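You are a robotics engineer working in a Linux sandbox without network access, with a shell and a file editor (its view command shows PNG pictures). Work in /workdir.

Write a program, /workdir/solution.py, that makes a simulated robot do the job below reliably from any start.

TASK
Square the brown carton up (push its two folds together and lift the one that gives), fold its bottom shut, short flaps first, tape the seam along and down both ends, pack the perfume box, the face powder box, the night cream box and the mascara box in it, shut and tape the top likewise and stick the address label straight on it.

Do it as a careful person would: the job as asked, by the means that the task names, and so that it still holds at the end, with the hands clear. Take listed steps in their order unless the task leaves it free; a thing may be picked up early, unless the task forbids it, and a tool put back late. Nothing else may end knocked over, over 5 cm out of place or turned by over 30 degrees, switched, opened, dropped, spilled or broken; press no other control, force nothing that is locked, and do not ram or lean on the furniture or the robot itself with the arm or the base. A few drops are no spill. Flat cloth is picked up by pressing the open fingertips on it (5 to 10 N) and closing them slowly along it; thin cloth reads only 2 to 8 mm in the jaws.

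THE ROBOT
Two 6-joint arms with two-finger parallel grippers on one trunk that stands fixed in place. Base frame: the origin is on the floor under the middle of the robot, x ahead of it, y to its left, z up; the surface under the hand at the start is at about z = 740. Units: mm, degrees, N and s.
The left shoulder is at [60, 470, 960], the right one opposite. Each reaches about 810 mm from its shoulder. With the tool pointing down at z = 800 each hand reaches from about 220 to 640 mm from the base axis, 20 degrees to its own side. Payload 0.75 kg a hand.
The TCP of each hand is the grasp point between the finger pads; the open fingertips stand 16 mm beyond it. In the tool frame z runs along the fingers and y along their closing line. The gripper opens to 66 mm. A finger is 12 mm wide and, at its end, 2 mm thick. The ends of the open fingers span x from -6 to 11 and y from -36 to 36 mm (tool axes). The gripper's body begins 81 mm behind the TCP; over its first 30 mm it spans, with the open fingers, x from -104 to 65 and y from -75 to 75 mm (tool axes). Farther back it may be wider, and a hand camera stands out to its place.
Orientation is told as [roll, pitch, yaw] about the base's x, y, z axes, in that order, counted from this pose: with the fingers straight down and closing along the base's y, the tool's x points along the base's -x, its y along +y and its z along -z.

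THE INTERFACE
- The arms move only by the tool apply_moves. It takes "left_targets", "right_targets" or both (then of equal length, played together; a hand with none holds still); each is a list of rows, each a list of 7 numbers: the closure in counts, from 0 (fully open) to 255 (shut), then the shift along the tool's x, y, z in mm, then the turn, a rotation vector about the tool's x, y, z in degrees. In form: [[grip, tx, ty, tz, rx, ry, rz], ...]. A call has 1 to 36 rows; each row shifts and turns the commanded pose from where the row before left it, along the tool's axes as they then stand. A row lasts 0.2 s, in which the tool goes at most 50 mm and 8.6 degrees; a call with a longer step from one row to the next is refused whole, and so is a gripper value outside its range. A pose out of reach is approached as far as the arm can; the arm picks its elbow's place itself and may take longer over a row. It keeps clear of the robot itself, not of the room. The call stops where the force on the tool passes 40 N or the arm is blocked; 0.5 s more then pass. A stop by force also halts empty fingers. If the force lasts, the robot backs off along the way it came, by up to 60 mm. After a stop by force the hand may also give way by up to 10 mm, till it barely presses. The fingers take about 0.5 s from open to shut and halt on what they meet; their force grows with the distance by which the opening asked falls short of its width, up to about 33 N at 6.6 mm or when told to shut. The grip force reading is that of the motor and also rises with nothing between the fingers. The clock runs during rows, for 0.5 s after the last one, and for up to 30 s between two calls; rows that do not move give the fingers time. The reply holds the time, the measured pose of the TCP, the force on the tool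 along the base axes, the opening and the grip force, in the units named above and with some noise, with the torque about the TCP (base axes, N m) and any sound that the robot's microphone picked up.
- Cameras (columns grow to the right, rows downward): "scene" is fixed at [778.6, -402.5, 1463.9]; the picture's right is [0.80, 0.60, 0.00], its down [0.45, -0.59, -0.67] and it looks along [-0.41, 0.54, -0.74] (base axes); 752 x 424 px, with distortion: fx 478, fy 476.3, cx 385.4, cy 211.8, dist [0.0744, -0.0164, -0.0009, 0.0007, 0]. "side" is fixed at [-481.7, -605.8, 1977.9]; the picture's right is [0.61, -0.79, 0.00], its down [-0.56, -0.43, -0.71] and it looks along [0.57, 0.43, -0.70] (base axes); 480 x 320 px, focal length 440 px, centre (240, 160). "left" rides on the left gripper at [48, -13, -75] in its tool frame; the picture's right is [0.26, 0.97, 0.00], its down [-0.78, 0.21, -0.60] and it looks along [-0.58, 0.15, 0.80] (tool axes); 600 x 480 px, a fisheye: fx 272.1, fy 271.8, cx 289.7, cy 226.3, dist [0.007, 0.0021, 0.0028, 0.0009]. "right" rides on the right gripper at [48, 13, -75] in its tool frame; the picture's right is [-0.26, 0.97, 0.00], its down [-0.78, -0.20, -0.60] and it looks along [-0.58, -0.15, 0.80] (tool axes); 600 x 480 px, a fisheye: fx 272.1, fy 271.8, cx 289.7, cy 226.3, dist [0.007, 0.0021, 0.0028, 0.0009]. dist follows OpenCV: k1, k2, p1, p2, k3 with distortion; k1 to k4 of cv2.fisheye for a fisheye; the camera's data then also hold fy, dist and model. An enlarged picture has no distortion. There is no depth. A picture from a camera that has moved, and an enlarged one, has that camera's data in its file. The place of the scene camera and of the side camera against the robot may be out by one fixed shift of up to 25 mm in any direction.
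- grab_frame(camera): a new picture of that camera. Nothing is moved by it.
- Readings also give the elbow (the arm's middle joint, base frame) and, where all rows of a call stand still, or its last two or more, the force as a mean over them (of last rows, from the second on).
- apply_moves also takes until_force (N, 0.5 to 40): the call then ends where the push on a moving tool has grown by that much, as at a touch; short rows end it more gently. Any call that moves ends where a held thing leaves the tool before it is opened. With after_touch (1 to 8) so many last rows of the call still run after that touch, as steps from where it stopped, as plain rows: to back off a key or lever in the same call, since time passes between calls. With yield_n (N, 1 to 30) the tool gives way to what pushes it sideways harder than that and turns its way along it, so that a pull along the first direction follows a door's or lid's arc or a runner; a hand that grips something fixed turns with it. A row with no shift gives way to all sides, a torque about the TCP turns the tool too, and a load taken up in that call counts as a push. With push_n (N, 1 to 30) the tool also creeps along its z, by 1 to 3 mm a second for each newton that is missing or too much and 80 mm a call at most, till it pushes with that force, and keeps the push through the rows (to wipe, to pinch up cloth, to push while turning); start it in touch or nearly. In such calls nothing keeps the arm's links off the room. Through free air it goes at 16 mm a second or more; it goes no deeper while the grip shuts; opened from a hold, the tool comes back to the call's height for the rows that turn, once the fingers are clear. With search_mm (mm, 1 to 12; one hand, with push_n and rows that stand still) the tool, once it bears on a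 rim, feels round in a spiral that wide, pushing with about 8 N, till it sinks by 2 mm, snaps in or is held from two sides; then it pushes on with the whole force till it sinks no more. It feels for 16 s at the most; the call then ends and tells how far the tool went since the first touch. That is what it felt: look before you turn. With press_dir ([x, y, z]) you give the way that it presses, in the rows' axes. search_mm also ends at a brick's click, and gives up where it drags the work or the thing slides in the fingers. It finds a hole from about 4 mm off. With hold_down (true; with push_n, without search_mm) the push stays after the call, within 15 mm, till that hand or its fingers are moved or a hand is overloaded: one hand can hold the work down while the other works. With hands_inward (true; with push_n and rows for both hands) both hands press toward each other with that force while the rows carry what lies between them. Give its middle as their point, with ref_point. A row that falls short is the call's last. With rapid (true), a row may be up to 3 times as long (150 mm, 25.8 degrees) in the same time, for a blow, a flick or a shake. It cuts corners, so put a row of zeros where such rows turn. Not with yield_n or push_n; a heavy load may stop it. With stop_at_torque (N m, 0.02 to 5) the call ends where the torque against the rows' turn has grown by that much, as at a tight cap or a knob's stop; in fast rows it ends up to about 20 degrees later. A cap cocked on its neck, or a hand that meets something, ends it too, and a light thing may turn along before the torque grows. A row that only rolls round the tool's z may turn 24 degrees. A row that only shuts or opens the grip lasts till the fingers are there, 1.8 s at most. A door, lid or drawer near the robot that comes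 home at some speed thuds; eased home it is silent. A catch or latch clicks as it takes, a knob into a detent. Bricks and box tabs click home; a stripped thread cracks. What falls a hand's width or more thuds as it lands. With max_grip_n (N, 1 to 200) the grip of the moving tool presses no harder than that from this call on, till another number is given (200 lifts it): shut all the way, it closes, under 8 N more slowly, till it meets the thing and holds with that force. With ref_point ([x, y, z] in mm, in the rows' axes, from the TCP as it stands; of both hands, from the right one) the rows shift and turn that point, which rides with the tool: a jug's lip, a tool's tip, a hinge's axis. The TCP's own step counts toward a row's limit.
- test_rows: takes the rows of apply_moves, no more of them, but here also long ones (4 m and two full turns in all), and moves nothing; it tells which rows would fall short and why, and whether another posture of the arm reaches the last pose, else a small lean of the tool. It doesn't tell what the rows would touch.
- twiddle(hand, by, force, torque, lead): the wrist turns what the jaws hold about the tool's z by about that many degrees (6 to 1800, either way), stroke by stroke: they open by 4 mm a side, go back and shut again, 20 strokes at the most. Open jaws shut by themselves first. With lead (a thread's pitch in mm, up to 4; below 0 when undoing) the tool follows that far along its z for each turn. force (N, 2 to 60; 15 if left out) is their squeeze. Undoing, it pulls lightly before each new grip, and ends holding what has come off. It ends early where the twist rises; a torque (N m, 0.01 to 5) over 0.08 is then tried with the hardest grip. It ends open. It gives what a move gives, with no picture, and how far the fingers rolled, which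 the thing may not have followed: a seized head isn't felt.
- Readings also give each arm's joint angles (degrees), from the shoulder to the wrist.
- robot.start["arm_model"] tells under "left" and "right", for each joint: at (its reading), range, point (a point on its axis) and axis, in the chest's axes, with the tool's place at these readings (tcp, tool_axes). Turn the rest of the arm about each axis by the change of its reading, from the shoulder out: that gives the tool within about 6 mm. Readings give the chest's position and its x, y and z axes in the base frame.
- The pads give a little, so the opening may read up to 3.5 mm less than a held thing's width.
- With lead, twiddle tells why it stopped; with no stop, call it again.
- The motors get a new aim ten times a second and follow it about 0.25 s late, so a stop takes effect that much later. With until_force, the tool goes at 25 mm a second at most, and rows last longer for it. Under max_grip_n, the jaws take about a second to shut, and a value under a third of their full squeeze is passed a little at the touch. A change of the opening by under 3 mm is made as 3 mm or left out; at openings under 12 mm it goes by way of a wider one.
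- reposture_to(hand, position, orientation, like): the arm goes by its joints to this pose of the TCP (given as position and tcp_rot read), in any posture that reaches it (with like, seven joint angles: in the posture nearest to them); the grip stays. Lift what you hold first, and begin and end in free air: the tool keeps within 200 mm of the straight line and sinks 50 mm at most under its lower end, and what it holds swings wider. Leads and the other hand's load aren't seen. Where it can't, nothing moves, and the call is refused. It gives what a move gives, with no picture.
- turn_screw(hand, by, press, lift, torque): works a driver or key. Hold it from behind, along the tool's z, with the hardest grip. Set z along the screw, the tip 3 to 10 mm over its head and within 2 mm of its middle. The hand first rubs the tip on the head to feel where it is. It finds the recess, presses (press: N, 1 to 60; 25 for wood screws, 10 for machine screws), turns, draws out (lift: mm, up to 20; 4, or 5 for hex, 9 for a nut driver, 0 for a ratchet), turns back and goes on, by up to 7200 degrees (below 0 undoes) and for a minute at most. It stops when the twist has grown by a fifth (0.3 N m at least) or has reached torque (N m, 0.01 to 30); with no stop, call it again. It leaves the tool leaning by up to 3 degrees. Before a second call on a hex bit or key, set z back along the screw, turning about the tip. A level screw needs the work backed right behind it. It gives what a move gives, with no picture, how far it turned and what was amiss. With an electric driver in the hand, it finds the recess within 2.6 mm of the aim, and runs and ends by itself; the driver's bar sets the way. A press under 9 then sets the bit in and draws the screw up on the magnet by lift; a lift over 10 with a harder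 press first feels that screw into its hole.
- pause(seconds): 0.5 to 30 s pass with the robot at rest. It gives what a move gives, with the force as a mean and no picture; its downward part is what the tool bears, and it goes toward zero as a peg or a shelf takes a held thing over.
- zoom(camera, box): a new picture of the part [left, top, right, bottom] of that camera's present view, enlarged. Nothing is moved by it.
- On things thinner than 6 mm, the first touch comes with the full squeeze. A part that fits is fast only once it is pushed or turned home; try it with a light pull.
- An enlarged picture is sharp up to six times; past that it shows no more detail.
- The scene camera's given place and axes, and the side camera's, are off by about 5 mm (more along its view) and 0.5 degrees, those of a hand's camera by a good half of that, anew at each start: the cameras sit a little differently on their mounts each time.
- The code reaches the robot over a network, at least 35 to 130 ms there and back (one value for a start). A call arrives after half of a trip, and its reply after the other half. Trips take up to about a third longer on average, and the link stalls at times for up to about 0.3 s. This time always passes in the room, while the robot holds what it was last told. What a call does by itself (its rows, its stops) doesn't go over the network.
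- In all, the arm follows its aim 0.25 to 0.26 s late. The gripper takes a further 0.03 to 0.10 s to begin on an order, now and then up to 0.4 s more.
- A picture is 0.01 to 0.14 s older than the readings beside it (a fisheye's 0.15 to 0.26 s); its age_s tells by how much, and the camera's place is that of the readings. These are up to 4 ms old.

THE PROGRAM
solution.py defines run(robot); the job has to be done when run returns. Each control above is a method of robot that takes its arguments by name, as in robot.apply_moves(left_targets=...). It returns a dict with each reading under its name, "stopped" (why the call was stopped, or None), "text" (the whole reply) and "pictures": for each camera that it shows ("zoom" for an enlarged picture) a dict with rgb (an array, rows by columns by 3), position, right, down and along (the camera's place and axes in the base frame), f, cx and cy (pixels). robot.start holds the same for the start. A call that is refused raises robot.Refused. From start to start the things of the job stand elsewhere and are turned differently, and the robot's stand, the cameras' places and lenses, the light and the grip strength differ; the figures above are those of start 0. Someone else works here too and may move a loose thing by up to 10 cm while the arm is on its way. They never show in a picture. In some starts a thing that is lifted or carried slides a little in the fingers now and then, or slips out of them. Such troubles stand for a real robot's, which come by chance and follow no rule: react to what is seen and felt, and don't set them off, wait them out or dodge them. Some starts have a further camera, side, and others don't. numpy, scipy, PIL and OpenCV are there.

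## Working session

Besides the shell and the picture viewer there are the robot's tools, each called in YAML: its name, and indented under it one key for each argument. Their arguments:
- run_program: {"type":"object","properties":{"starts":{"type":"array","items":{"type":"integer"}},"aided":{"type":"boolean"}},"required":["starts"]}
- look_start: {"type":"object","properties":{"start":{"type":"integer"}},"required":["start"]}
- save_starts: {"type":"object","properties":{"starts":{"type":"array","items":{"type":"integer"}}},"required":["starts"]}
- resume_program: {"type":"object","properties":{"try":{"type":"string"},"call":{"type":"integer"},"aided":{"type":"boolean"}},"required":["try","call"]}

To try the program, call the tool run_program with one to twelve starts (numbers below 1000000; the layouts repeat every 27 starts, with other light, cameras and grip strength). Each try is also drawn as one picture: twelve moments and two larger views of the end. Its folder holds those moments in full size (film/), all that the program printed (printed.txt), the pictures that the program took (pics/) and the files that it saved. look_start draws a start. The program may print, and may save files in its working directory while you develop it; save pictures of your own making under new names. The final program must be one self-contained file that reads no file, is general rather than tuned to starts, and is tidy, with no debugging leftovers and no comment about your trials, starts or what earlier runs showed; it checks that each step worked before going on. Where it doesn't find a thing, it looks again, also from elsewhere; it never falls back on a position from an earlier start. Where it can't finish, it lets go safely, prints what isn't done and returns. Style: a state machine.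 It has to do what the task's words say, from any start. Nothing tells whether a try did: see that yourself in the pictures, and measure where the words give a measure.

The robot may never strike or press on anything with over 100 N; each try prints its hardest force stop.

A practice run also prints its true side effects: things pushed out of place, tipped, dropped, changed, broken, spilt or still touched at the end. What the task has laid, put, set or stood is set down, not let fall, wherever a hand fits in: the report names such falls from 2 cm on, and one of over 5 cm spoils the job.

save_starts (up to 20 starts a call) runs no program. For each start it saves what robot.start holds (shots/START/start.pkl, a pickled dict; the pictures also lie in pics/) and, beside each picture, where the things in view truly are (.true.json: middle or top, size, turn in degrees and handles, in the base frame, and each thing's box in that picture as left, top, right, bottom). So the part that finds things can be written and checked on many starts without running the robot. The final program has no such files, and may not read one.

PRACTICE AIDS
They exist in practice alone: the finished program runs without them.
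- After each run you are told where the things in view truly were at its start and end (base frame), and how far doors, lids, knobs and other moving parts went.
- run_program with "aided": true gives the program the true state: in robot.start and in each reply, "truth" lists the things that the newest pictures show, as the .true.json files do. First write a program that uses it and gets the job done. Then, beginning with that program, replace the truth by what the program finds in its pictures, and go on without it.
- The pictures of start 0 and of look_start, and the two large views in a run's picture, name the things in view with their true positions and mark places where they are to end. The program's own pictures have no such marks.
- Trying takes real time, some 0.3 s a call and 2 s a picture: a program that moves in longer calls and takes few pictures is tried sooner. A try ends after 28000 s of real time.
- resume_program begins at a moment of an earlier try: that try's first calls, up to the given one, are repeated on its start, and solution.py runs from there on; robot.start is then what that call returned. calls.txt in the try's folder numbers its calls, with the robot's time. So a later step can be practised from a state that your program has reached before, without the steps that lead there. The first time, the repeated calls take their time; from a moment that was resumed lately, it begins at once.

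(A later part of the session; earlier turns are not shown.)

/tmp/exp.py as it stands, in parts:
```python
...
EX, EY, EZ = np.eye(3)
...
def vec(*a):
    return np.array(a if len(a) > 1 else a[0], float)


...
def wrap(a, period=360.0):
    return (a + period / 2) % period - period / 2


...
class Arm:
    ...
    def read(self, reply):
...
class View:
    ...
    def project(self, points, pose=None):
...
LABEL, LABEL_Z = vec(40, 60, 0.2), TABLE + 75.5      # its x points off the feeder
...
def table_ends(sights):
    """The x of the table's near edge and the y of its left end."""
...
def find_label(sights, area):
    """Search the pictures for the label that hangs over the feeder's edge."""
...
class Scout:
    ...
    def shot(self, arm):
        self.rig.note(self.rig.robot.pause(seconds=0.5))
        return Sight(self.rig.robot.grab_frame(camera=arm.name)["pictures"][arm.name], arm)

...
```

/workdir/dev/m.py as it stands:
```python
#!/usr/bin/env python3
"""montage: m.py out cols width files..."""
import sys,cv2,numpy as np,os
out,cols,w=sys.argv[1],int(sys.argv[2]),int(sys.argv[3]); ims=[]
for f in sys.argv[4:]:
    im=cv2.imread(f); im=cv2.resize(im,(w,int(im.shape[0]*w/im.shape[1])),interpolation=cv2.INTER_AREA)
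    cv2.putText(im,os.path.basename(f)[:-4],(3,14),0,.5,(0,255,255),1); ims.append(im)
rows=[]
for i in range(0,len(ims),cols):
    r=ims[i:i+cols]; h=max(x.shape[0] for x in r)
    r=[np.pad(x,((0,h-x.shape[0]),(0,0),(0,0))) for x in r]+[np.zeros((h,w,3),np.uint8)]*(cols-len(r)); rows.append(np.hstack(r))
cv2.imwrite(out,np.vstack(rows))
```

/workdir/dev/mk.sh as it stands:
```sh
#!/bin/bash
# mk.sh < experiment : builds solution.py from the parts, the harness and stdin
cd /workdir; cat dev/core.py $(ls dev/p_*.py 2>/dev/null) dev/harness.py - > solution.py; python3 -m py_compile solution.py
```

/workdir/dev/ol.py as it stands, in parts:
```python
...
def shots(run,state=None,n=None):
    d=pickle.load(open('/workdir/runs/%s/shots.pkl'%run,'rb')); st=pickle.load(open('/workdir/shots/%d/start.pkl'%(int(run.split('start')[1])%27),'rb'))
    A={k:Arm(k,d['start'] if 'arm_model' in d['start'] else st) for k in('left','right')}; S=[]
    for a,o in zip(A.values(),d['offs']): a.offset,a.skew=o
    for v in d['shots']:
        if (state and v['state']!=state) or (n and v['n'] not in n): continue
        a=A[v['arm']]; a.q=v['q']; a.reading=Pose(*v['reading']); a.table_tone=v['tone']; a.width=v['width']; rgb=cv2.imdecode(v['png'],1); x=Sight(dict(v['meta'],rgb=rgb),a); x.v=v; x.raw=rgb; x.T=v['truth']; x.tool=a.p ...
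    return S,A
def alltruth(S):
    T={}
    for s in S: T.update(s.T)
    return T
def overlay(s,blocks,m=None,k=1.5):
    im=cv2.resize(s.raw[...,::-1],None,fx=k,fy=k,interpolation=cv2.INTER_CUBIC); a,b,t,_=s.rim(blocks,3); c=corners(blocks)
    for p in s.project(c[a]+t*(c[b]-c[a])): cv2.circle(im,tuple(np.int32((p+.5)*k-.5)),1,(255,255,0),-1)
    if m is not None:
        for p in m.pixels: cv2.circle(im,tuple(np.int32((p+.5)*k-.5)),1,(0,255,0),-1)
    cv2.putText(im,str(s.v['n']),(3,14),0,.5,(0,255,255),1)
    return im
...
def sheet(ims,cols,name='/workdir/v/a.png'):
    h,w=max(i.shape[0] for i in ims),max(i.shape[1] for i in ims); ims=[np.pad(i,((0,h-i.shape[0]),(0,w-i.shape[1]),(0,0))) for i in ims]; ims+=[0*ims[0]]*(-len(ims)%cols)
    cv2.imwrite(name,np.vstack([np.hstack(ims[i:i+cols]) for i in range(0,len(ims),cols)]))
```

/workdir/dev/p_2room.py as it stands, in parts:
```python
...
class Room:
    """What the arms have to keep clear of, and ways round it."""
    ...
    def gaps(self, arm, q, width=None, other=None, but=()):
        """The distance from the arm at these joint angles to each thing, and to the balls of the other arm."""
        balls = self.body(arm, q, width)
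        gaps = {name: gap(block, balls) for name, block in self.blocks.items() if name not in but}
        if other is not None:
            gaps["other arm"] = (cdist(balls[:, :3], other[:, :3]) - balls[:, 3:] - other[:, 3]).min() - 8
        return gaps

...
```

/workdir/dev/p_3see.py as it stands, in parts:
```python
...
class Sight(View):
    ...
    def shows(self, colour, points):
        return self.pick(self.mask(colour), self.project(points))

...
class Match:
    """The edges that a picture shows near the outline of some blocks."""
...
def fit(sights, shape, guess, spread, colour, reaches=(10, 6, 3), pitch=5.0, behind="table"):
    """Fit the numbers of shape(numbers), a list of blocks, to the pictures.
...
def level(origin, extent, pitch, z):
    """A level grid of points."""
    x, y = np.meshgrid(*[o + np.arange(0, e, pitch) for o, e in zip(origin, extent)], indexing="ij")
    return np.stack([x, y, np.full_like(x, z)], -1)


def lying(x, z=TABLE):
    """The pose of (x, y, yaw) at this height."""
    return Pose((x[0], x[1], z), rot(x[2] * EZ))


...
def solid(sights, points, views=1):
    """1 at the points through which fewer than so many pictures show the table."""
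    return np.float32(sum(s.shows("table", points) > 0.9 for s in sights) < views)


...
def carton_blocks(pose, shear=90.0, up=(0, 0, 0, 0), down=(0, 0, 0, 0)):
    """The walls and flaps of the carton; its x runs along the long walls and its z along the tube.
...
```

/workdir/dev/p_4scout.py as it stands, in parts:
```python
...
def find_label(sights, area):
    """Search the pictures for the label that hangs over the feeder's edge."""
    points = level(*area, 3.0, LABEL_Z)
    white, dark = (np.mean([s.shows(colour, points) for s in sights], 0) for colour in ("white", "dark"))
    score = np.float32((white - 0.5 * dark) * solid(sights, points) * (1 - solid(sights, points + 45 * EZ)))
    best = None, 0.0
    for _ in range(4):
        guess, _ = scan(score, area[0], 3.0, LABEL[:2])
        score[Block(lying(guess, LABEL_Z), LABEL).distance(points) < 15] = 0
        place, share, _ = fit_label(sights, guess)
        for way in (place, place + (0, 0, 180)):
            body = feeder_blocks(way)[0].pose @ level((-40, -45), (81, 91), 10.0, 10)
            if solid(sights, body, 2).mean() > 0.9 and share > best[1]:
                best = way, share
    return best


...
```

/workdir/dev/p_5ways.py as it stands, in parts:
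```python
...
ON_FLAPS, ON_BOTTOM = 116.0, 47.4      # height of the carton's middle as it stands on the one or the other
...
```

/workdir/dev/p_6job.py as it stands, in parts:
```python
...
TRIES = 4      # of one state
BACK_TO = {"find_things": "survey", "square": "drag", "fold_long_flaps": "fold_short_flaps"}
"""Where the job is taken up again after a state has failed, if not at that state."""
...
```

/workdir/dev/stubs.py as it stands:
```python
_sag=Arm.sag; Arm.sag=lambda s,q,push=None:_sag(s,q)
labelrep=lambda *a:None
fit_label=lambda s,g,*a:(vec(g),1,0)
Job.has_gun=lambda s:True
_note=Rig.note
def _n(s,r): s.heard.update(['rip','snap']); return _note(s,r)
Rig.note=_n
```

View /workdir/v/a.png

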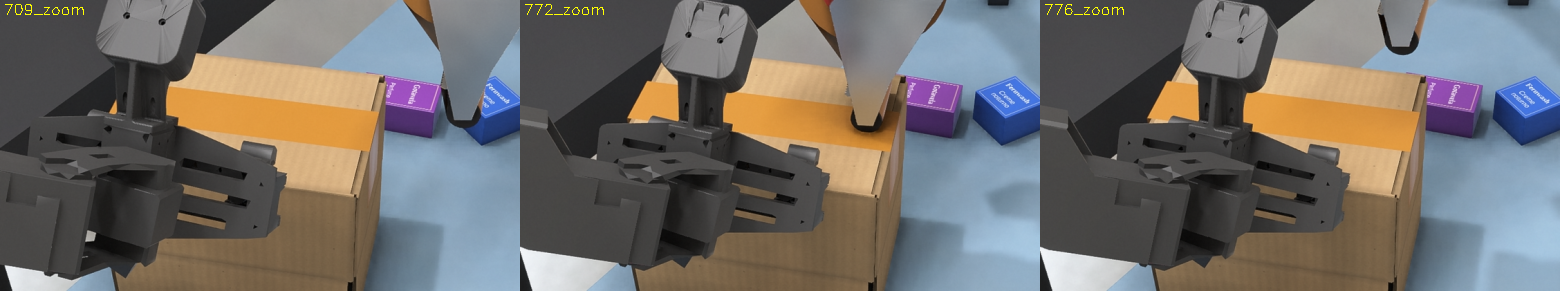

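```bash
cd /workdir; for r in $(ls runs | awk -F_ '$1>=75'); do grep -H "R slid\|R R off\|R short" runs/$r/printed.txt 2>/dev/null | sed 's/runs.//; s/.printed.txt//' | cut -c1-135; done | tail -36
```

```text
094_start6:  R short moved [-2. 28.  1.] [-2.  1. 35.] bb=-1 fb=-3 lb=2 lw=35 rb=2 l [ 6.  1. -2.] F[ 2. -0. -4.] w66.1 r [-6.  6. -1.]
094_start6:  R slid moved [-1. 52.  1.] [-2.  0. 63.] bb=0 fb=-2 lb=1 lw=40 rb=-1 l [ 6.  2. -1.] F[ 3. -6.  2.] w65.9 r [-2.  1. -1.] 
094_start6:  R R off moved [-39.  51.   9.] [-5.  7. 65.] bb=0 fb=0 lb=1 lw=61 rb=-1 l [-2.  1. -2.] F[ 2. -5.  0.] w66.1 r [-1. -2. -2
096_start6:  R short moved [1. 2. 0.] [ 0.  0. -2.] bb=-2 fb=-2 lb=90 lw=87 rb=86 l [ 4. -0.  0.] F[ 1. -2.  0.] w66.1 r [ 2. -3.  5.] 
096_start6:  R slid moved [-0.  3.  0.] [ 0.  0. -2.] bb=-2 fb=-2 lb=90 lw=87 rb=86 l [ 3. -0.  1.] F[ 2. -8.  5.] w65.9 r [ 2. -3.  5.
096_start6:  R R off moved [0. 3. 0.] [ 0. -0. -2.] bb=-2 fb=-2 lb=90 lw=87 rb=86 l [ 3. -0.  1.] F[ 3. -7.  4.] w65.9 r [-0. -2. -0.] 
098_start6:  R short moved [3. 4. 0.] [0. 0. 2.] bb=-2 fb=-2 lb=90 lw=87 rb=89 l [5. 1. 1.] F[ 1. -1. -0.] w66.1 r [ 1. -3.  2.] F[ 1. 
098_start6:  R slid moved [2. 4. 0.] [0. 0. 2.] bb=-2 fb=-2 lb=92 lw=87 rb=88 l [ 4.  1. -1.] F[ 3. -4.  1.] w66.1 r [ 1. -3.  3.] F[1.
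098_start6:  R R off moved [2. 4. 0.] [ 0. -0.  2.] bb=-2 fb=-2 lb=92 lw=87 rb=88 l [ 4.  1. -1.] F[ 4. -3.  3.] w65.9 r [ 0. -3. -2.] 
103_start6:  R short moved [ 3.  2. -0.] [ 0.  0. -0.] ft=-39 lt=88 lw=90 rt=88 l [4. 1. 2.] F[2. 1. 0.] w66.1 r [ 2. -1.  2.] F[ 3.  4
103_start6:  R slid moved [ 3.  2. -0.] [ 0.  0. -0.] bt=-43 ft=-39 lt=88 lw=90 rt=89 l [4. 0. 1.] F[ 4. -7.  2.] w65.9 r [ 2. -1.  2.]
103_start6:  R R off moved [ 3.  2. -0.] [ 0. -0. -0.] bt=-43 ft=-39 lt=87 lw=90 rt=89 l [4. 0. 1.] F[ 3. -6.  2.] w65.9 r [ 0. -1. -1.
106_start18:  R short moved [ 5. -5.  0.] [ 0. -0.  1.] bb=-2 fb=-2 lb=87 lw=87 rb=85 l [ 1. -1.  3.] F[ 1.  0. -1.] w65.6 r [-2.  2.  
106_start18:  R slid moved [ 4. -4.  1.] [ 0. -0.  1.] bb=-2 fb=-2 lb=89 lw=87 rb=85 l [2. 2. 2.] F[ 4. -5.  2.] w65.6 r [-3.  3.  5.] 
106_start18:  R R off moved [ 4. -4.  0.] [ 0. -0.  1.] bb=-2 fb=-2 lb=89 lw=87 rb=85 l [2. 2. 2.] F[ 3. -4.  4.] w65.3 r [-1.  1.  4.]
106_start22:  R short moved [-4.  7.  0.] [0. 0. 3.] bb=-2 fb=-2 lb=87 lw=87 rb=92 l [2. 1. 1.] F[ 2. -1. -1.] w65.7 r [ 2. -1.  2.] F[
106_start22:  R slid moved [-5.  8.  0.] [0. 0. 3.] bb=-2 fb=-2 lb=89 lw=87 rb=92 l [1. 2. 0.] F[ 2. -2. -1.] w65.7 r [ 2. -1.  2.] F[ 
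106_start22:  R R off moved [-5.  8.  0.] [-0.  0.  2.] bb=-2 fb=-2 lb=89 lw=87 rb=89 l [1. 2. 0.] F[ 2. -2.  2.] w65.7 r [ 2. -1. -2.]
106_start22:  R short moved [-3.  6. -0.] [0. 0. 0.] bt=-45 ft=-38 lt=99 lw=90 rt=87 l [3. 3. 1.] F[ 1. -1. -1.] w65.7 r [ 1. -1. -5.] 
106_start22:  R slid moved [-3.  6. -0.] [0. 0. 1.] bt=-45 ft=-38 lt=99 lw=90 rt=89 l [1. 3. 0.] F[ 3. -4.  1.] w65.7 r [ 1. -1. -5.] F
106_start22:  R R off moved [-3.  6. -0.] [0. 0. 1.] bt=-45 ft=-38 lt=89 lw=90 rt=89 l [1. 3. 0.] F[ 3. -4.  1.] w65.7 r [-1.  2. -9.] 
106_start4:  R short moved [-4.  3.  0.] [0. 0. 1.] bb=-2 fb=-2 lb=89 lw=87 rb=95 l [ 3. -0.  3.] F[ 0.  1. -0.] w66.0 r [ 2. -1. -3.] 
106_start4:  R slid moved [-9.  3.  0.] [0. 0. 1.] bb=-2 fb=-2 lb=91 lw=87 rb=94 l [2. 1. 2.] F[ 4. -6.  3.] w66.0 r [ 2. -1. -3.] F[ 1
106_start4:  R R off moved [-10.   3.   0.] [ 0. -0.  1.] bb=-2 fb=-2 lb=92 lw=87 rb=52 l [1. 1. 1.] F[ 2. -4.  2.] w66.0 r [-0.  2. -6
```

```bash
cd /workdir; dev/mk.sh <<'E'
END='fold_long_flaps'
_rep=report
def report(j,tag,zoom=0):
    _rep(j,tag,zoom); j.scout.shot(j.left); j.scout.shot(j.right); print(DEV.n)
E
```

```text
(no output)
```

resume_program:
  try: "106_start4"
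  call: 478
  aided: true

```text
start 4: the program ran to its end; ended at 965 s after 58 calls; force stops 0; side effects: pc carton left bottom is still touched; pc carton right bottom is still touched; picture: runs/108_start4/film.png
truly, at the start (base frame, mm): perfume box middle [358.0, 291.0, 757.0], turned -156.0 degrees; brown carton inside top [301.0, 117.0, 813.0], turned -88.0 degrees; face powder box middle [517.0, -293.0, 752.0], turned -156.0 degrees; night cream box middle [558.0, 190.0, 758.0], turned 104.0 degrees; mascara box middle [417.0, -221.0, 751.0], turned -9.0 degrees; address label middle [500.0, -143.0, 815.0], turned -95.0 degrees; brown carton left wall middle [339.0, 149.0, 748.0], turned to 2.0 degrees (shut 90.0, open 0.0); brown carton left top flap middle [417.0, 151.0, 748.0], turned to 0.0 degrees (shut 90.0, open 0.0); brown carton front top flap middle [422.0, 121.0, 742.0], turned to 0.0 degrees (shut 90.0, open 0.0); brown carton left bottom flap middle [262.0, 146.0, 748.0], turned to 0.0 degrees (shut 90.0, open 0.0); brown carton right wall middle [346.0, -52.0, 744.0], turned to 2.0 degrees (shut 90.0, open 0.0); brown carton back wall middle [345.0, -21.0, 751.0], turned to 178.0 degrees (shut 90.0, open 0.0); brown carton front bottom flap middle [259.0, 116.0, 742.0], turned to 0.0 degrees (shut 90.0, open 0.0); brown carton back bottom flap middle [264.0, -24.0, 751.0], turned to 0.0 degrees (shut 90.0, open 0.0); brown carton back top flap middle [427.0, -18.0, 751.0], turned to 0.0 degrees (shut 90.0, open 0.0); label feeder middle [563.0, -149.0, 777.0], turned -95.0 degrees
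truly, at the end (base frame, mm): brown carton middle [349.0, 198.0, 856.0], turned -151.0 degrees; perfume box middle [294.0, 318.0, 757.0], turned -43.0 degrees; brown carton inside top [384.0, 136.0, 896.0], turned -151.0 degrees; face powder box middle [293.0, 526.0, 752.0], turned -66.0 degrees; night cream box middle [400.0, 543.0, 758.0], turned 62.0 degrees; mascara box middle [399.0, 349.0, 751.0], turned 109.0 degrees; address label middle [500.0, -144.0, 815.0], turned -95.0 degrees; brown carton front bottom flap middle [349.0, 199.0, 938.0], turned to -1.5 degrees (shut 90.0, open 0.0); brown carton left bottom flap middle [438.0, 167.0, 897.0], turned to 92.1 degrees (shut 90.0, open 0.0); brown carton right bottom flap middle [324.0, 100.0, 901.0], turned to 86.1 degrees (shut 90.0, open 0.0); brown carton back bottom flap middle [413.0, 69.0, 938.0], turned to -1.5 degrees (shut 90.0, open 0.0); brown carton back wall middle [413.0, 70.0, 856.0], turned to 92.8 degrees (shut 90.0, open 0.0); brown carton left wall middle [470.0, 183.0, 856.0], turned to 87.2 degrees (shut 90.0, open 0.0); brown carton right wall middle [292.0, 84.0, 856.0], turned to 87.2 degrees (shut 90.0, open 0.0); brown carton front top flap middle [349.0, 198.0, 775.0], turned to 0.6 degrees (shut 90.0, open 0.0); brown carton left top flap middle [471.0, 184.0, 779.0], turned to -1.1 degrees (shut 90.0, open 0.0)
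truly, parts that move: brown carton left wall turns from 90 (shut) to 0 (open) degrees: 2 at the start, 2 to 135 on the way, 87.2 at the end; brown carton left top flap turns from 90 (shut) to 0 (open) degrees: 0 at the start, -1.1 to 0 on the way, -1.1 at the end; brown carton front top flap turns from 90 (shut) to 0 (open) degrees: 0 at the start, 0 to 1.5 on the way, 0.6 at the end; brown carton left bottom flap turns from 90 (shut) to 0 (open) degrees: 0 at the start, -0.3 to 92.8 on the way, 92.1 at the end; brown carton right wall turns from 90 (shut) to 0 (open) degrees: 2 at the start, 2 to 135 on the way, 87.2 at the end; brown carton back wall turns from 90 (shut) to 0 (open) degrees: 178 at the start, 45 to 178 on the way, 92.8 at the end; brown carton front bottom flap turns from 90 (shut) to 0 (open) degrees: 0 at the start, -1.5 to 0.8 on the way, -1.5 at the end; brown carton back bottom flap turns from 90 (shut) to 0 (open) degrees: 0 at the start, -1.5 to 0.7 on the way, -1.5 at the end
R R off moved [-5.  4.  0.] [ 0. -0.  1.] bb=-2 fb=-2 lb=92 lw=87 rb=87 l [ 0.  1. -0.] F[ 3. -5.  2.] w66.0 r [ 0.  2. -3.] F[ 5.  7. -2.] w0.0
519
   carton [384.3 133.9  28.5  87.1  -0.   90.3  -2.1  90. ] 0.88 [0.5 0.3 0.3 0.4 0.7 4.  1.2 4. ]
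  true-seen [-2.5  1.9  0.1] [ 0.3 -0.3 -0.3] bb=-2 bw=93 fb=-2 ft=1 lb=92 lt=-1 lw=87 rb=86 rw=87
== end at fold_long_flaps (call 534, 965 s) 7 to do
------------------------------------------------------------------------------------------------------------------------------------------------------------------------------------------------------------------------------------------------------------------------------------------------------------------------------------------------------------------------------------------------------------------------------------------------------------------------------------------------------------------------------------------------------------------------------------------------------------------------------------------------------------------------------------------------------------------------------------------------------------------------------------------------------------------------------------------------------------------------------------------------------------------------------------------------------------------------------------------------------------------------------------------------------------------------------------------------------------------------------------------------------------------------------------------------------------------------------------------------------------------------------------------------------------------------------------------------------------------------------------------------------------------------------------------------------------------------------------------------------------------------------------------------------------------------------------------------------------------------------------------------------------------------------------------------------------------------------------------------------------------------------------------------------------------------------------------------------------------------------------------------------------------------------------------------------------------------------------------------------------------------------------------------------------------------------------------------------------------------------------------------------------------------------------
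```

```bash
cd /workdir; cat dev/ol.py; ls runs/108_start4/pics | grep -v json | tr '\n' ' '; python3 dev/m.py v/a.png 3 520 $(ls runs/108_start4/pics/*left.png | tail -3) $(ls runs/108_start4/pics/*right.png | tail -5 | head -3)
```

```text
"""offline: exec this, then S,A=shots('073_start12')"""
import pickle,sys,glob,time,json
exec(open('/workdir/dev/core.py').read())
for f in sorted(glob.glob('/workdir/dev/p_*.py')): exec(open(f).read())
np.set_printoptions(precision=1,suppress=True,linewidth=200)
def shots(run,state=None,n=None):
    d=pickle.load(open('/workdir/runs/%s/shots.pkl'%run,'rb')); st=pickle.load(open('/workdir/shots/%d/start.pkl'%(int(run.split('start')[1])%27),'rb'))
    A={k:Arm(k,d['start'] if 'arm_model' in d['start'] else st) for k in('left','right')}; S=[]
    for a,o in zip(A.values(),d['offs']): a.offset,a.skew=o
    for v in d['shots']:
        if (state and v['state']!=state) or (n and v['n'] not in n): continue
        a=A[v['arm']]; a.q=v['q']; a.reading=Pose(*v['reading']); a.table_tone=v['tone']; a.width=v['width']; rgb=cv2.imdecode(v['png'],1); x=Sight(dict(v['meta'],rgb=rgb),a); x.v=v; x.raw=rgb; x.T=v['truth']; x.tool=a.pose; S.append(x)
    return S,A
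def alltruth(S):
    T={}
    for s in S: T.update(s.T)
    return T
def overlay(s,blocks,m=None,k=1.5):
    im=cv2.resize(s.raw[...,::-1],None,fx=k,fy=k,interpolation=cv2.INTER_CUBIC); a,b,t,_=s.rim(blocks,3); c=corners(blocks)
    for p in s.project(c[a]+t*(c[b]-c[a])): cv2.circle(im,tuple(np.int32((p+.5)*k-.5)),1,(255,255,0),-1)
    if m is not None:
        for p in m.pixels: cv2.circle(im,tuple(np.int32((p+.5)*k-.5)),1,(0,255,0),-1)
    cv2.putText(im,str(s.v['n']),(3,14),0,.5,(0,255,255),1)
    return im
def ortho(v,F,u0,u1,v0,v1,S=3,step=20):
    u,w=np.meshgrid(np.arange(u0*S,u1*S)/S,np.arange(v1*S,v0*S,-1)/S)
    im=v.pick(v.raw,v.project(F@np.stack([u,w,0*u],-1)))[...,::-1].copy()
    for a in range(u0,u1,step): cv2.line(im,((a-u0)*S,0),((a-u0)*S,9999),(255,255,0),1); cv2.putText(im,str(a),((a-u0)*S,14),0,.35,(255,255,255))
    for a in range(v0,v1,step): cv2.line(im,(0,(v1-a)*S),(9999,(v1-a)*S),(255,255,0),1); cv2.putText(im,str(a),(4,(v1-a)*S),0,.35,(255,255,255))
    return im
def sheet(ims,cols,name='/workdir/v/a.png'):
    h,w=max(i.shape[0] for i in ims),max(i.shape[1] for i in ims); ims=[np.pad(i,((0,h-i.shape[0]),(0,w-i.shape[1]),(0,0))) for i in ims]; ims+=[0*ims[0]]*(-len(ims)%cols)
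    cv2.imwrite(name,np.vstack([np.hstack(ims[i:i+cols]) for i in range(0,len(ims),cols)]))
530_side.png 534_left.png 537_left.png 541_right.png 544_right.png 546_scene.png 547_side.png 557_side.png 559_left.png 561_right.png 563_side.png 565_left.png 567_right.png 569_side.png 571_left.png 573_right.png 582_right.png 585_right.png 587_scene.png 588_side.png 
```

View /workdir/v/a.png

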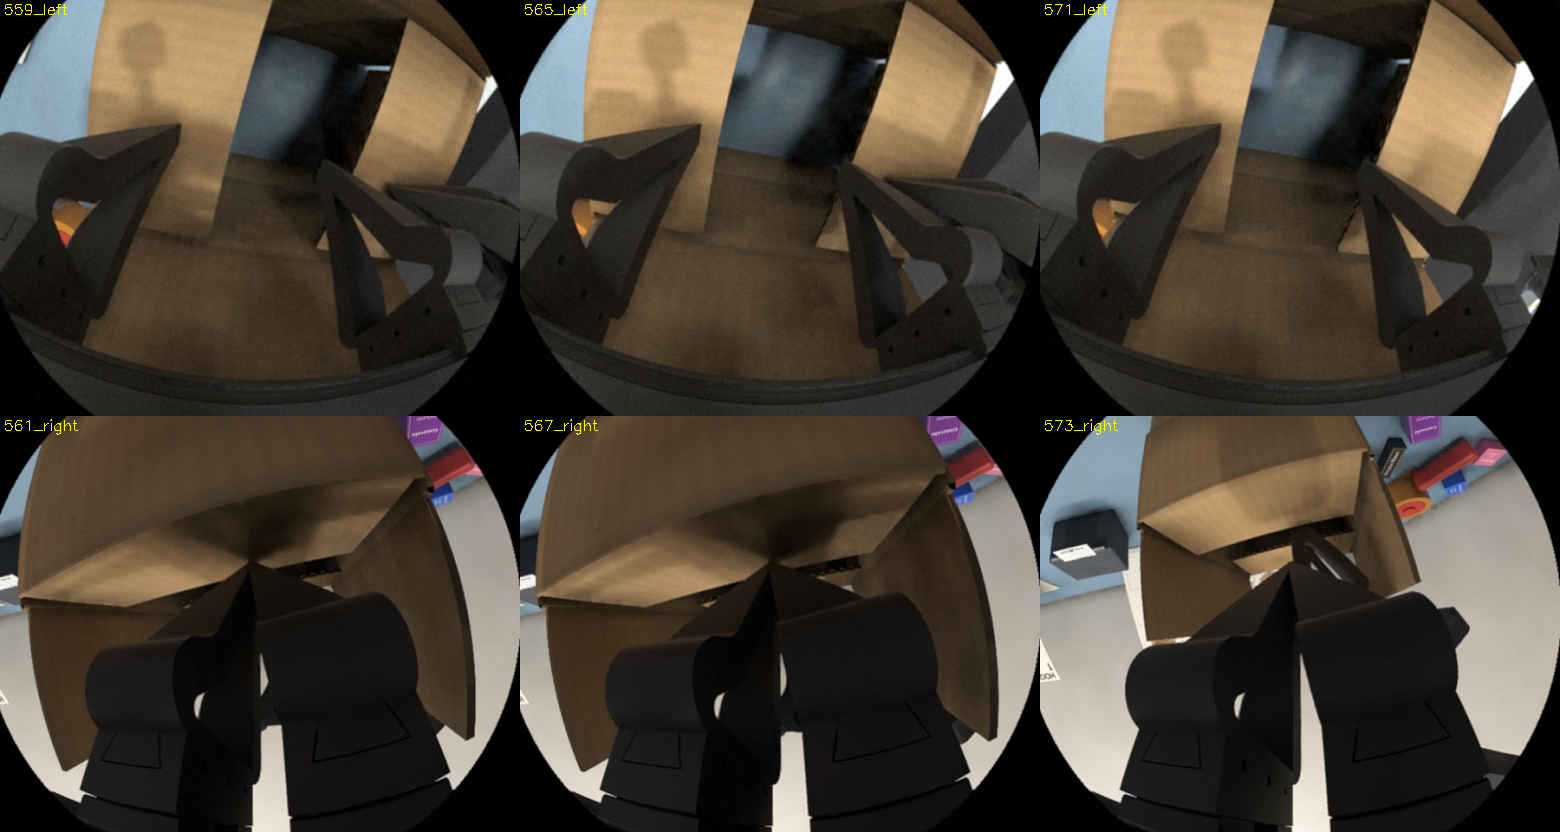

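```bash
cd /workdir; cat > /tmp/a.py <<'E'
exec(open('/workdir/dev/ol.py').read())
S,A=shots('106_start12','survey'); print(len(S)); S=S[:len(S)//2]
T=alltruth(S); t=T['address label']; print(t['centre'],t['yaw'],T['label feeder']['centre'])
edge,end=table_ends(S); area=vec(edge + 8, end - 1080), vec(520, 1070); print(edge,end)
points = level(*area, 3.0, LABEL_Z)
white, dark = (np.mean([s.shows(colour, points) for s in S], 0) for colour in ("white", "dark"))
i=((vec(t['centre'][:2])-area[0])/3).astype(int)
print(white[tuple(i)],dark[tuple(i)],solid(S,points)[tuple(i)],solid(S,points+45*EZ)[tuple(i)])
print(find_label(S,area))
ims=[]
for s in S:
    p=s.project(vec(t['centre'])).astype(int)
    if 30<p[0]<570 and 30<p[1]<450:
        ims.append(cv2.resize(s.raw[p[1]-30:p[1]+30,p[0]-30:p[0]+30,::-1],None,fx=3,fy=3)); print(s.arm.name,s.tone[p[1],p[0]].round(2)*100,end=' ')
sheet(ims,8)
E
python3 /tmp/a.py
```

```text
50
[513.0, -240.0, 815.0] -90.0 [576.0, -240.0, 777.0]
220.0 636.0
0.34125 0.28 1.0 1.0
(array([ 693.3, -169.5,  238.1]), np.float64(0.16692913385826771))
left [ 31.  -3. -53.] left [  37.   -6. -148.] left [23. -3. 36.] left [27. -3. 38.] left [ 36.  -0. -97.] left [23. -3. 32.] left [  35.    6. -212.] right [25. -3. 34.] right [32. -3. 48.] right [26. -3. 38.] right [  32.   -2. -142.] right [25. -3. 45.] right [  30.   -1. -182.] right [28. -4. 50.] 
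```

View /workdir/v/a.png

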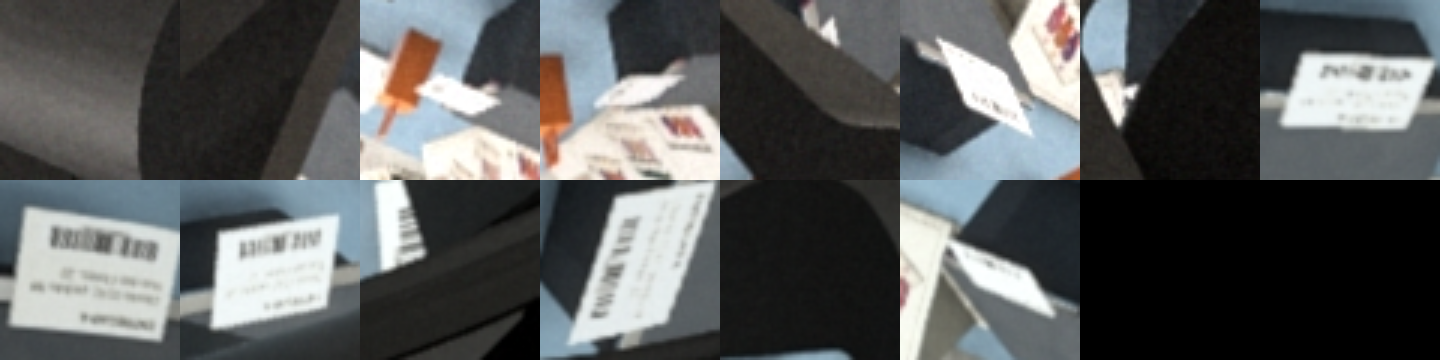

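```bash
cd /workdir; python3 - <<'E'
import re
p='dev/p_4scout.py'; s=open(p).read()
s=s.replace('''    white, dark = (np.mean([s.shows(colour, points) for s in sights], 0) for colour in ("white", "dark"))
    score = np.float32((white - 0.5 * dark) * solid(sights, points) * (1 - solid(sights, points + 45 * EZ)))
    best = None, 0.0
    for _ in range(4):
''','''    white, above, below = (np.mean([s.shows("white", points + z * EZ) for s in sights], 0) for z in (0, 45, -45))
    score = np.float32((white - np.maximum(above, below)) * solid(sights, points))
    best = None, 0.0
    for _ in range(6):
''')
open(p,'w').write(s)
E
cat > /tmp/a.py <<'E'
exec(open('/workdir/dev/ol.py').read())
import os
for r in sorted(os.listdir('runs')):
    if int(r[:3])<73 or not os.path.exists('runs/%s/shots.pkl'%r): continue
    try: S,A=shots(r,'survey')
    except Exception as e: continue
    if len(S)<15: continue
    if len(S)>35: S=S[:len(S)//2]
    T=alltruth(S); t=T['address label']
    edge,end=table_ends(S); area=vec(edge + 8, end - 1080), vec(520, 1070)
    x,sh=find_label(S,area); print(r,len(S),x is not None and (x[:2]-t['centre'][:2],round(wrap(x[2]-t['yaw']+90),1)),round(sh,2))
E
python3 /tmp/a.py; cat dev/mj.sh; cat dev/mockjob.py
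```

```text
073_start12 21 (array([0.9, 2.5]), np.float64(0.3)) 0.77
073_start18 21 (array([-7.3,  4.2]), np.float64(0.9)) 0.82
073_start22 21 (array([ 2.4, -2.1]), np.float64(-1.3)) 0.68
073_start6 21 (array([-0.1, -3.1]), np.float64(0.4)) 0.69
075_start6 25 (array([-0. , -3.3]), np.float64(0.1)) 0.61
106_start1 25 (array([-1.5, -1.6]), np.float64(0.4)) 0.7
106_start12 25 (array([0.9, 2.5]), np.float64(0.4)) 0.64
106_start18 25 (array([-5.8,  4.3]), np.float64(1.1)) 0.75
106_start22 25 (array([ 3.6, -3.2]), np.float64(0.5)) 0.52
106_start4 25 (array([ 1.2, -0.7]), np.float64(-0.8)) 0.7
#!/bin/bash
# mj.sh run : mock the current solution.py (checks that need physics are disabled)
cd /workdir; cp solution.py /tmp/keep.py; sed -i 's/^\( *\)raise Trouble("\(the carton did not give\|a finger has\).*/\1pass/; s/if not 5 < closer < 24:/if False:/' solution.py; timeout ${T:-100} python3 -u dev/mockjob.py $1 2>&1 | cut -c1-200; cp /tmp/keep.py solution.py
"""mock the job from a recorded survey with perception stubbed"""
import sys,os; sys.path.insert(0,'/workdir/dev'); import mock,time,pickle,numpy as np; os.makedirs('/tmp/mock',exist_ok=True); os.chdir('/tmp/mock')
run=sys.argv[1]; n=int(run.split('start')[1])%27
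M=mock.load(); G=M.__getitem__; r=mock.Mock(M,n); vec=G('vec')
O={}; exec(open('/workdir/dev/ol.py').read(),O); S,A=O['shots'](run,'survey')
flat=vec(list(map(float,[l for l in open('/workdir/runs/%s/printed.txt'%run) if l.startswith('flat')][0].split('[')[1].split(']')[0].split())))
def before(j):
    j.flat=flat; j.sights=S; j.room.blocks.update(things=None,poster=None); j.find_things(); j.state='clear'
    M['fit_box']=lambda name,s,g,z=0:(g,1,0); M['find_flat']=lambda s:(j.flat,0,1); M['turn_to_slit']=lambda s,p:p
    M['fit']=lambda s,shape,g,*a,**k:(vec(g),1,vec(g)*0); M['Sight']=lambda p,a:None
    G('Job').check_held=lambda *a:None; G('Job').check_flap=G('Job').check_gun=lambda *a:None
    exec(open('/workdir/dev/stubs.py').read(),M)
M['before']=before; M['snapshot']=lambda j:None; M['gunrep']=M['tell']=M['report']=M['check_carton']=lambda *a,**k:None; M['szoom']=lambda *a:None; M['after']=M['after'] if os.environ.get('AFTER') else lambda j:None; M['run'](r)
```

```bash
cd /workdir; cat dev/stubs.py; dev/mk.sh <<'E'
END='square'
_ch=Room.choose
def ch(s,arm,paths,width=None,but=(),enough=15.):
    r=_ch(s,arm,paths,width,but,enough)
    if r[2]<8: print('    tight',[ (k,round(v)) for q in r[1][[0,-1]] for k,v in s.gaps(arm,q,width,None,but).items() if v<10],arm.width,arm.grip)
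    return r
Room.choose=ch
E
(T=300 dev/mj.sh 106_start1 | grep -v "^   box\|^   stroke\|^   carton" | head -50 | cut -c1-130)
```

```text
_sag=Arm.sag; Arm.sag=lambda s,q,push=None:_sag(s,q)
labelrep=lambda *a:None
fit_label=lambda s,g,*a:(vec(g),1,0)
Job.has_gun=lambda s:True
_note=Rig.note
def _n(s,r): s.heard.update(['rip','snap']); return _note(s,r)
Rig.note=_n
tape gun [336.3 391.6  -1.1] 0.84
label [ 511.5 -241.6  180.4] 0.7
perfume box [325.5 278.8 102.9] 0.96
night cream box [476.  287.9  72.2] 0.94
face powder box [ 456.7 -318.8   79.7] 0.82
mascara box [ 356.7 -226.1   85.2] 0.86
   best [375. 105.  24.] [104.  39.   4.  25.   6.] clutter
   best [450.  30.  -5.] [139.  75.  14.  15.] feeder
   best [400.  75.  12.] [74. 44. 15.] gun
== clear (call 0, 0 s)
   enter left 0 [24. 27. 90.  0. 63.  6.] [24. 37. 93.  0. 50.  6.] 22
   best [430. 555.  53.] [174. 178.  35.  41.  15.] wall
    tight [('wall', -11), ('wall', -11)] 0 255
   enter left 0 [-13.  21. 112.   0.  47.  40.] [-13.  27. 113.   0.  40.  40.] -11
clear: no room for the left hand
== back_off (call 12, 15 s)
== clear (call 15, 18 s)
   enter left 0 [23. 28. 89.  0. 63. 23.] [23. 37. 92.  0. 51. 23.] 25
   best [430. 555.  53.] [174. 178.  35.  41.  15.] wall
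    tight [('wall', -11), ('wall', -11)] 0 255
   enter left 0 [-13.  21. 112.   0.  47.  40.] [-13.  27. 113.   0.  40.  40.] -11
clear: no room for the left hand
== back_off (call 23, 26 s)
== clear (call 26, 29 s)
   enter left 0 [23. 29. 88.  0. 64. 23.] [23. 38. 91.  0. 51. 23.] 25
   best [430. 555.  53.] [174. 178.  35.  41.  15.] wall
    tight [('wall', -11), ('wall', -11)] 0 255
   enter left 0 [-13.  21. 112.   0.  47.  40.] [-13.  27. 113.   0.  40.  40.] -11
clear: no room for the left hand
== back_off (call 34, 36 s)
== clear (call 37, 39 s)
   enter left 0 [23. 29. 87.  0. 64. 23.] [23. 38. 90.  0. 52. 23.] 25
   best [430. 555.  53.] [174. 178.  35.  41.  15.] wall
    tight [('wall', -11), ('wall', -11)] 0 255
   enter left 0 [-13.  21. 112.   0.  47.  40.] [-13.  27. 113.   0.  40.  40.] -11
clear: no room for the left hand
== back_off (call 45, 46 s)
== give_up (call 48, 49 s)
== finish (call 51, 52 s)
== end at done (call 53, 55 s) 8 to do
----------------------------------------------------------------------------------------------------------------------------------
```

```bash
cd /workdir; grep "  G " runs/107_start22/printed.txt | head -30 | cut -c1-150; grep "  G " runs/106_start18/printed.txt | head -10 | cut -c1-150
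```

```text
  G (-116 5 80 7 0) seen (-118 -5 5 78) true (-120 -2 4 77) F 4.7 0.5 w 20.5 slip (0 4 -9 4) 89
  G (-116 5 80 7 0) seen (-116 -6 4 78) true (-119 1 3 77) F 4.8 0.5 w 21.8 slip (0 5 -11 7) 87 rip
  G (-116 22 80 7 2) seen (-117 1 25 78) true (-119 5 23 78) F 4.3 0.9 w 22.1 slip (0 4 -10 9) 84 rip
  G (-116 39 80 7 3) seen (-117 1 42 78) true (-120 4 41 77) F 4.2 1.7 w 22.1 slip (0 4 -10 9) 84 rip
  G (-116 52 80 2 3) seen (-115 -5 60 79) true (-109 -2 56 81) F 1.4 -0.2 w 19.8 slip (0 6 -11 5) 87 rip
  G (-114 70 80 0 3) seen (-109 -1 75 81) true (-103 4 71 83) F -0.3 1.1 w 19.5 slip (-1 6 -11 3) 88
  G (-98 68 80 1 1) seen (-92 2 68 81) true (-88 6 63 82) F 0.1 1.1 w 19.5 slip (-1 6 -11 3) 88
  G (-94 62 80 2 -4) seen (-84 1 65 82) true (-79 5 61 84) F 0.4 -4.8 w 19.5 slip (-1 6 -11 2) 86 rip
  G (-82 62 80 2 -6) seen (-76 3 65 81) true (-73 6 60 83) F 1.3 -6.8 w 19.5 slip (-1 6 -10 2) 89
  G (-55 62 78 2 -6) seen (-48 4 65 79) true (-46 9 60 80) F 0.9 -6.8 w 19.5 slip (-1 6 -8 1) 89 rip
  G (-20 62 70 2 -6) seen (-16 8 65 70) true (-16 11 61 71) F 1.2 -6.8 w 19.5 slip (-1 5 -6 2) 91 rip, rip
  G (15 62 58 2 -6) seen (18 8 64 57) true (16 13 60 58) F 1.2 -6.3 w 19.8 slip (-1 5 -4 2) 94 rip, rip
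  G (50 62 45 2 -6) seen (51 6 63 44) true (46 11 61 44) F 0.8 -5.7 w 20.1 slip (-1 5 -3 3) 92 rip
  G (78 62 32 2 -6) seen (79 4 63 31) true (74 7 60 31) F 0.5 -5.1 w 20.5 slip (-1 5 -2 5) 91 rip, rip
  G (97 62 24 2 -6) seen (98 0 62 23) true (93 4 59 24) F 0.6 -5.0 w 20.8 slip (-1 5 -2 6) 91 rip
  G (99 62 22 2 0) seen (116 6 53 26) true (114 11 46 28) F -1.7 0.4 w 19.1 slip (-1 6 -1 1) 94
  G (120 62 20 1 0) seen (126 -1 57 22) true (121 3 54 23) F -0.6 0.9 w 19.1 slip (0 5 -1 1) 94
  G (120 44 20 0 -2) seen (124 0 36 21) true (120 3 31 23) F -1.3 -0.2 w 19.1 slip (0 5 -1 1) 94
  G (116 42 20 -7 -2) seen (116 2 28 23) true (114 5 21 25) F -5.3 -0.8 w 20.5 slip (0 5 1 -2) 92 rip
  G (116 32 20 -7 -2) seen (116 0 16 22) true (114 2 9 24) F -5.6 -0.2 w 21.1 slip (0 5 1 -5) 93 rip
  G (116 25 20 -7 -2) seen (117 -2 11 24) true (114 1 6 25) F -5.6 -0.7 w 21.8 slip (1 5 0 -7) 93 rip
  G (116 5 20 -2 0) seen (118 -2 -3 23) true (113 2 -4 23) F -0.6 -0.6 w 21.8 slip (1 5 1 -8) 87
  G (118 8 45 -2 0) seen (117 -1 -3 47) true (114 3 -5 47) F 1.9 0.7 w 21.8 slip (2 5 1 -8) 93
  G (124 11 62 -2 0) seen (124 -3 3 63) true (122 2 2 64) F 0.3 1.2 w 21.8 slip (2 5 0 -8) 91
  G (156 19 62 0 0) seen (170 -1 14 66) true (165 4 12 66) F -0.1 0.5 w 21.4 slip (2 5 -1 -8) 94
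  G (-116 5 80 7 0) seen (-119 -6 3 77) true (-120 -1 2 77) F 4.9 1.1 w 19.8 slip (2 4 3 4) 86 rip
  G (-116 5 80 7 0) seen (-115 -7 3 79) true (-119 0 2 78) F 5.3 0.5 w 21.1 slip (3 4 1 6) 83
  G (-116 22 80 7 2) seen (-115 -4 25 78) true (-120 0 23 77) F 4.4 0.6 w 21.4 slip (3 4 1 8) 83 rip
  G (-116 39 80 7 3) seen (-116 -1 42 78) true (-117 5 41 78) F 4.3 1.4 w 21.8 slip (4 4 0 8) 88 rip
  G (-116 52 80 2 3) seen (-114 -3 61 79) true (-108 4 58 82) F 1.2 -0.7 w 19.5 slip (4 6 -1 4) 80
  G [-116.    5.   80.    8.    0.] read [-96.2   1.2   4.6] 83.4 true [-107.3  -20.1    3.8   77.8] w 20.2 c [ 9. -5.] 0.0
  G [-116.   22.   80.    8.    2.] read [-94.5  -2.2  23.5] 83.9 true [-107.2  -19.7   21.9   78. ] w 20.2 c [ 9. -5.] 0.0
  G [-116.   39.   80.    7.    3.] read [-94.7  -1.1  41.4] 83.8 true [-109.   -19.1   38.7   77.5] w 20.2 c [ 9. -5.] 0.0
  G [-116.   52.   80.    2.    3.] read [-103.3   -0.7   55.1] 81.8 true [-111.4  -18.3   52.6   77.3] w 19.8 c [ 9. -5.] 0.0
  G [-114.   70.   80.    0.    3.] read [-111.9    0.    73.1] 80.2 true [-119.3  -17.7   71.2   75.8] w 19.8 c [ 9. -5.] 0.0
  G [-98.  68.  80.   1.   1.] read [-91.6   1.3  67.3] 81.1 true [-98.1 -20.4  65.6  77.1] w 19.8 c [ 9. -5.] 0.0
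  G [-94.  62.  80.   2.  -4.] read [-88.4   1.1  60.6] 81.0 true [-96.2 -20.1  57.4  76.5] w 19.8 c [ 9. -5.] 0.0
  G [-82.  62.  80.   2.  -6.] read [-90.5   2.8  56.6] 78.4 true [-98.3 -20.2  54.8  73.8] w 19.8 c [ 9. -5.] -0.0
  G [-116.    5.   80.    8.    0.] read [-95.7  -0.1   5.6] 83.9 true [-105.8   -6.1    4.1   78.6] w 19.8 c [10. -5.] 0.0
  G [-116.   22.   80.    8.    2.] read [-93.6  -2.6  24.8] 84.0 true [-107.2   -8.1   21.8   77.9] w 20.0 c [10. -5.] -0.0
```

```bash
cd /workdir; grep -B1 -A1 "true-seen" runs/106_start22/printed.txt | awk 'NR<=16' | tail -4 | cut -c1-130; cat > /tmp/a.py <<'E'
exec(open('/workdir/dev/ol.py').read())
S,A=shots('107_start22','tape'); print(len(S))
l=[l for l in open('runs/106_start22/printed.txt').read().split('== take_gun')[0].splitlines() if l.startswith('   carton [')][-1]
x0=vec(list(map(float,l.split('[')[1].split(']')[0].split()))); print(x0)
F=lying(x0); ims=[]
for i,s in enumerate(S[:26]):
    shape=lambda x: carton_blocks(F@lying(x,ON_FLAPS),90,(90,)*4)
    t=time.time(); x,sh,e=fit([s],shape,(0,0,0),(6,6,3),'card',(12,6,3)); print(i,x,round(sh,2),e,round(time.time()-t,1))
    if i in(0,2,8,11,14,20): ims.append(overlay(s,shape(x),Match(s,shape(x),'card',3),.85))
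sheet(ims,3)
E
python3 /tmp/a.py
```

```text
   carton [380.2 103.4  23.   90.   90.8  90.   90.   90. ] 0.97 [0.3 0.3 0.3 0.3 2.9 3.  3.  3. ]
  true-seen [-2.4  5.6  0.1] [-0.3 -0.2  0.4] bb=90 bt=0 bw=90 fb=90 lb=90 lt=0 lw=90 rb=90 rw=90
  T  [376. 108. 856.] hd 23.4 up -1.00 bb=90 bt=0 bw=90 fb=90 lb=90 lt=0 lw=90 rb=90 rw=90
--
26
[380.2 103.4  23.   90.   90.8  90.   90.   90. ]
0 [0. 0. 0.] 0.0 [6. 6. 3.] 0.0
1 [-0.   1.   0.4] 0.25 [6.  4.2 2.5] 0.0
2 [0. 0. 0.] 0.0 [6. 6. 3.] 0.0
3 [-1.9  0.  -0. ] 0.62 [1.7 6.  2.9] 0.0
4 [-1.7  0.  -0.2] 0.79 [1.2 6.  2.5] 0.0
5 [-1.8  0.  -0.1] 0.7 [1.4 6.  2.8] 0.0
6 [-2.2 -0.  -0.1] 0.81 [1.1 6.  2.2] 0.0
7 [-2.  0. -0.] 0.82 [1.2 6.  2. ] 0.0
8 [-1.4 -0.   0. ] 0.81 [1.1 6.  2.1] 0.0
9 [-1.4 -0.   0.1] 0.77 [1.2 6.  2.6] 0.0
10 [ 0. -0.  0.] 0.07 [6.  3.5 2.7] 0.0
11 [ 0.   0.2 -0. ] 0.08 [6.  2.9 2.9] 0.0
12 [ 0.  -0.2 -0. ] 0.06 [6.  2.7 3. ] 0.0
13 [0. 0. 0.] 0.0 [6. 6. 3.] 0.0
14 [0. 0. 0.] 0.0 [6. 6. 3.] 0.0
15 [0. 0. 0.] 0.0 [6. 6. 3.] 0.0
16 [0. 0. 0.] 0.0 [6. 6. 3.] 0.0
17 [0. 0. 0.] 0.0 [6. 6. 3.] 0.0
18 [0. 0. 0.] 0.0 [6. 6. 3.] 0.0
19 [0. 0. 0.] 0.0 [6. 6. 3.] 0.0
20 [0. 0. 0.] 0.0 [6. 6. 3.] 0.0
21 [0. 0. 0.] 0.0 [6. 6. 3.] 0.0
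22 [0. 0. 0.] 0.0 [6. 6. 3.] 0.0
23 [0. 0. 0.] 0.0 [6. 6. 3.] 0.0
24 [0. 0. 0.] 0.0 [6. 6. 3.] 0.0
25 [0. 0. 0.] 0.0 [6. 6. 3.] 0.0
```

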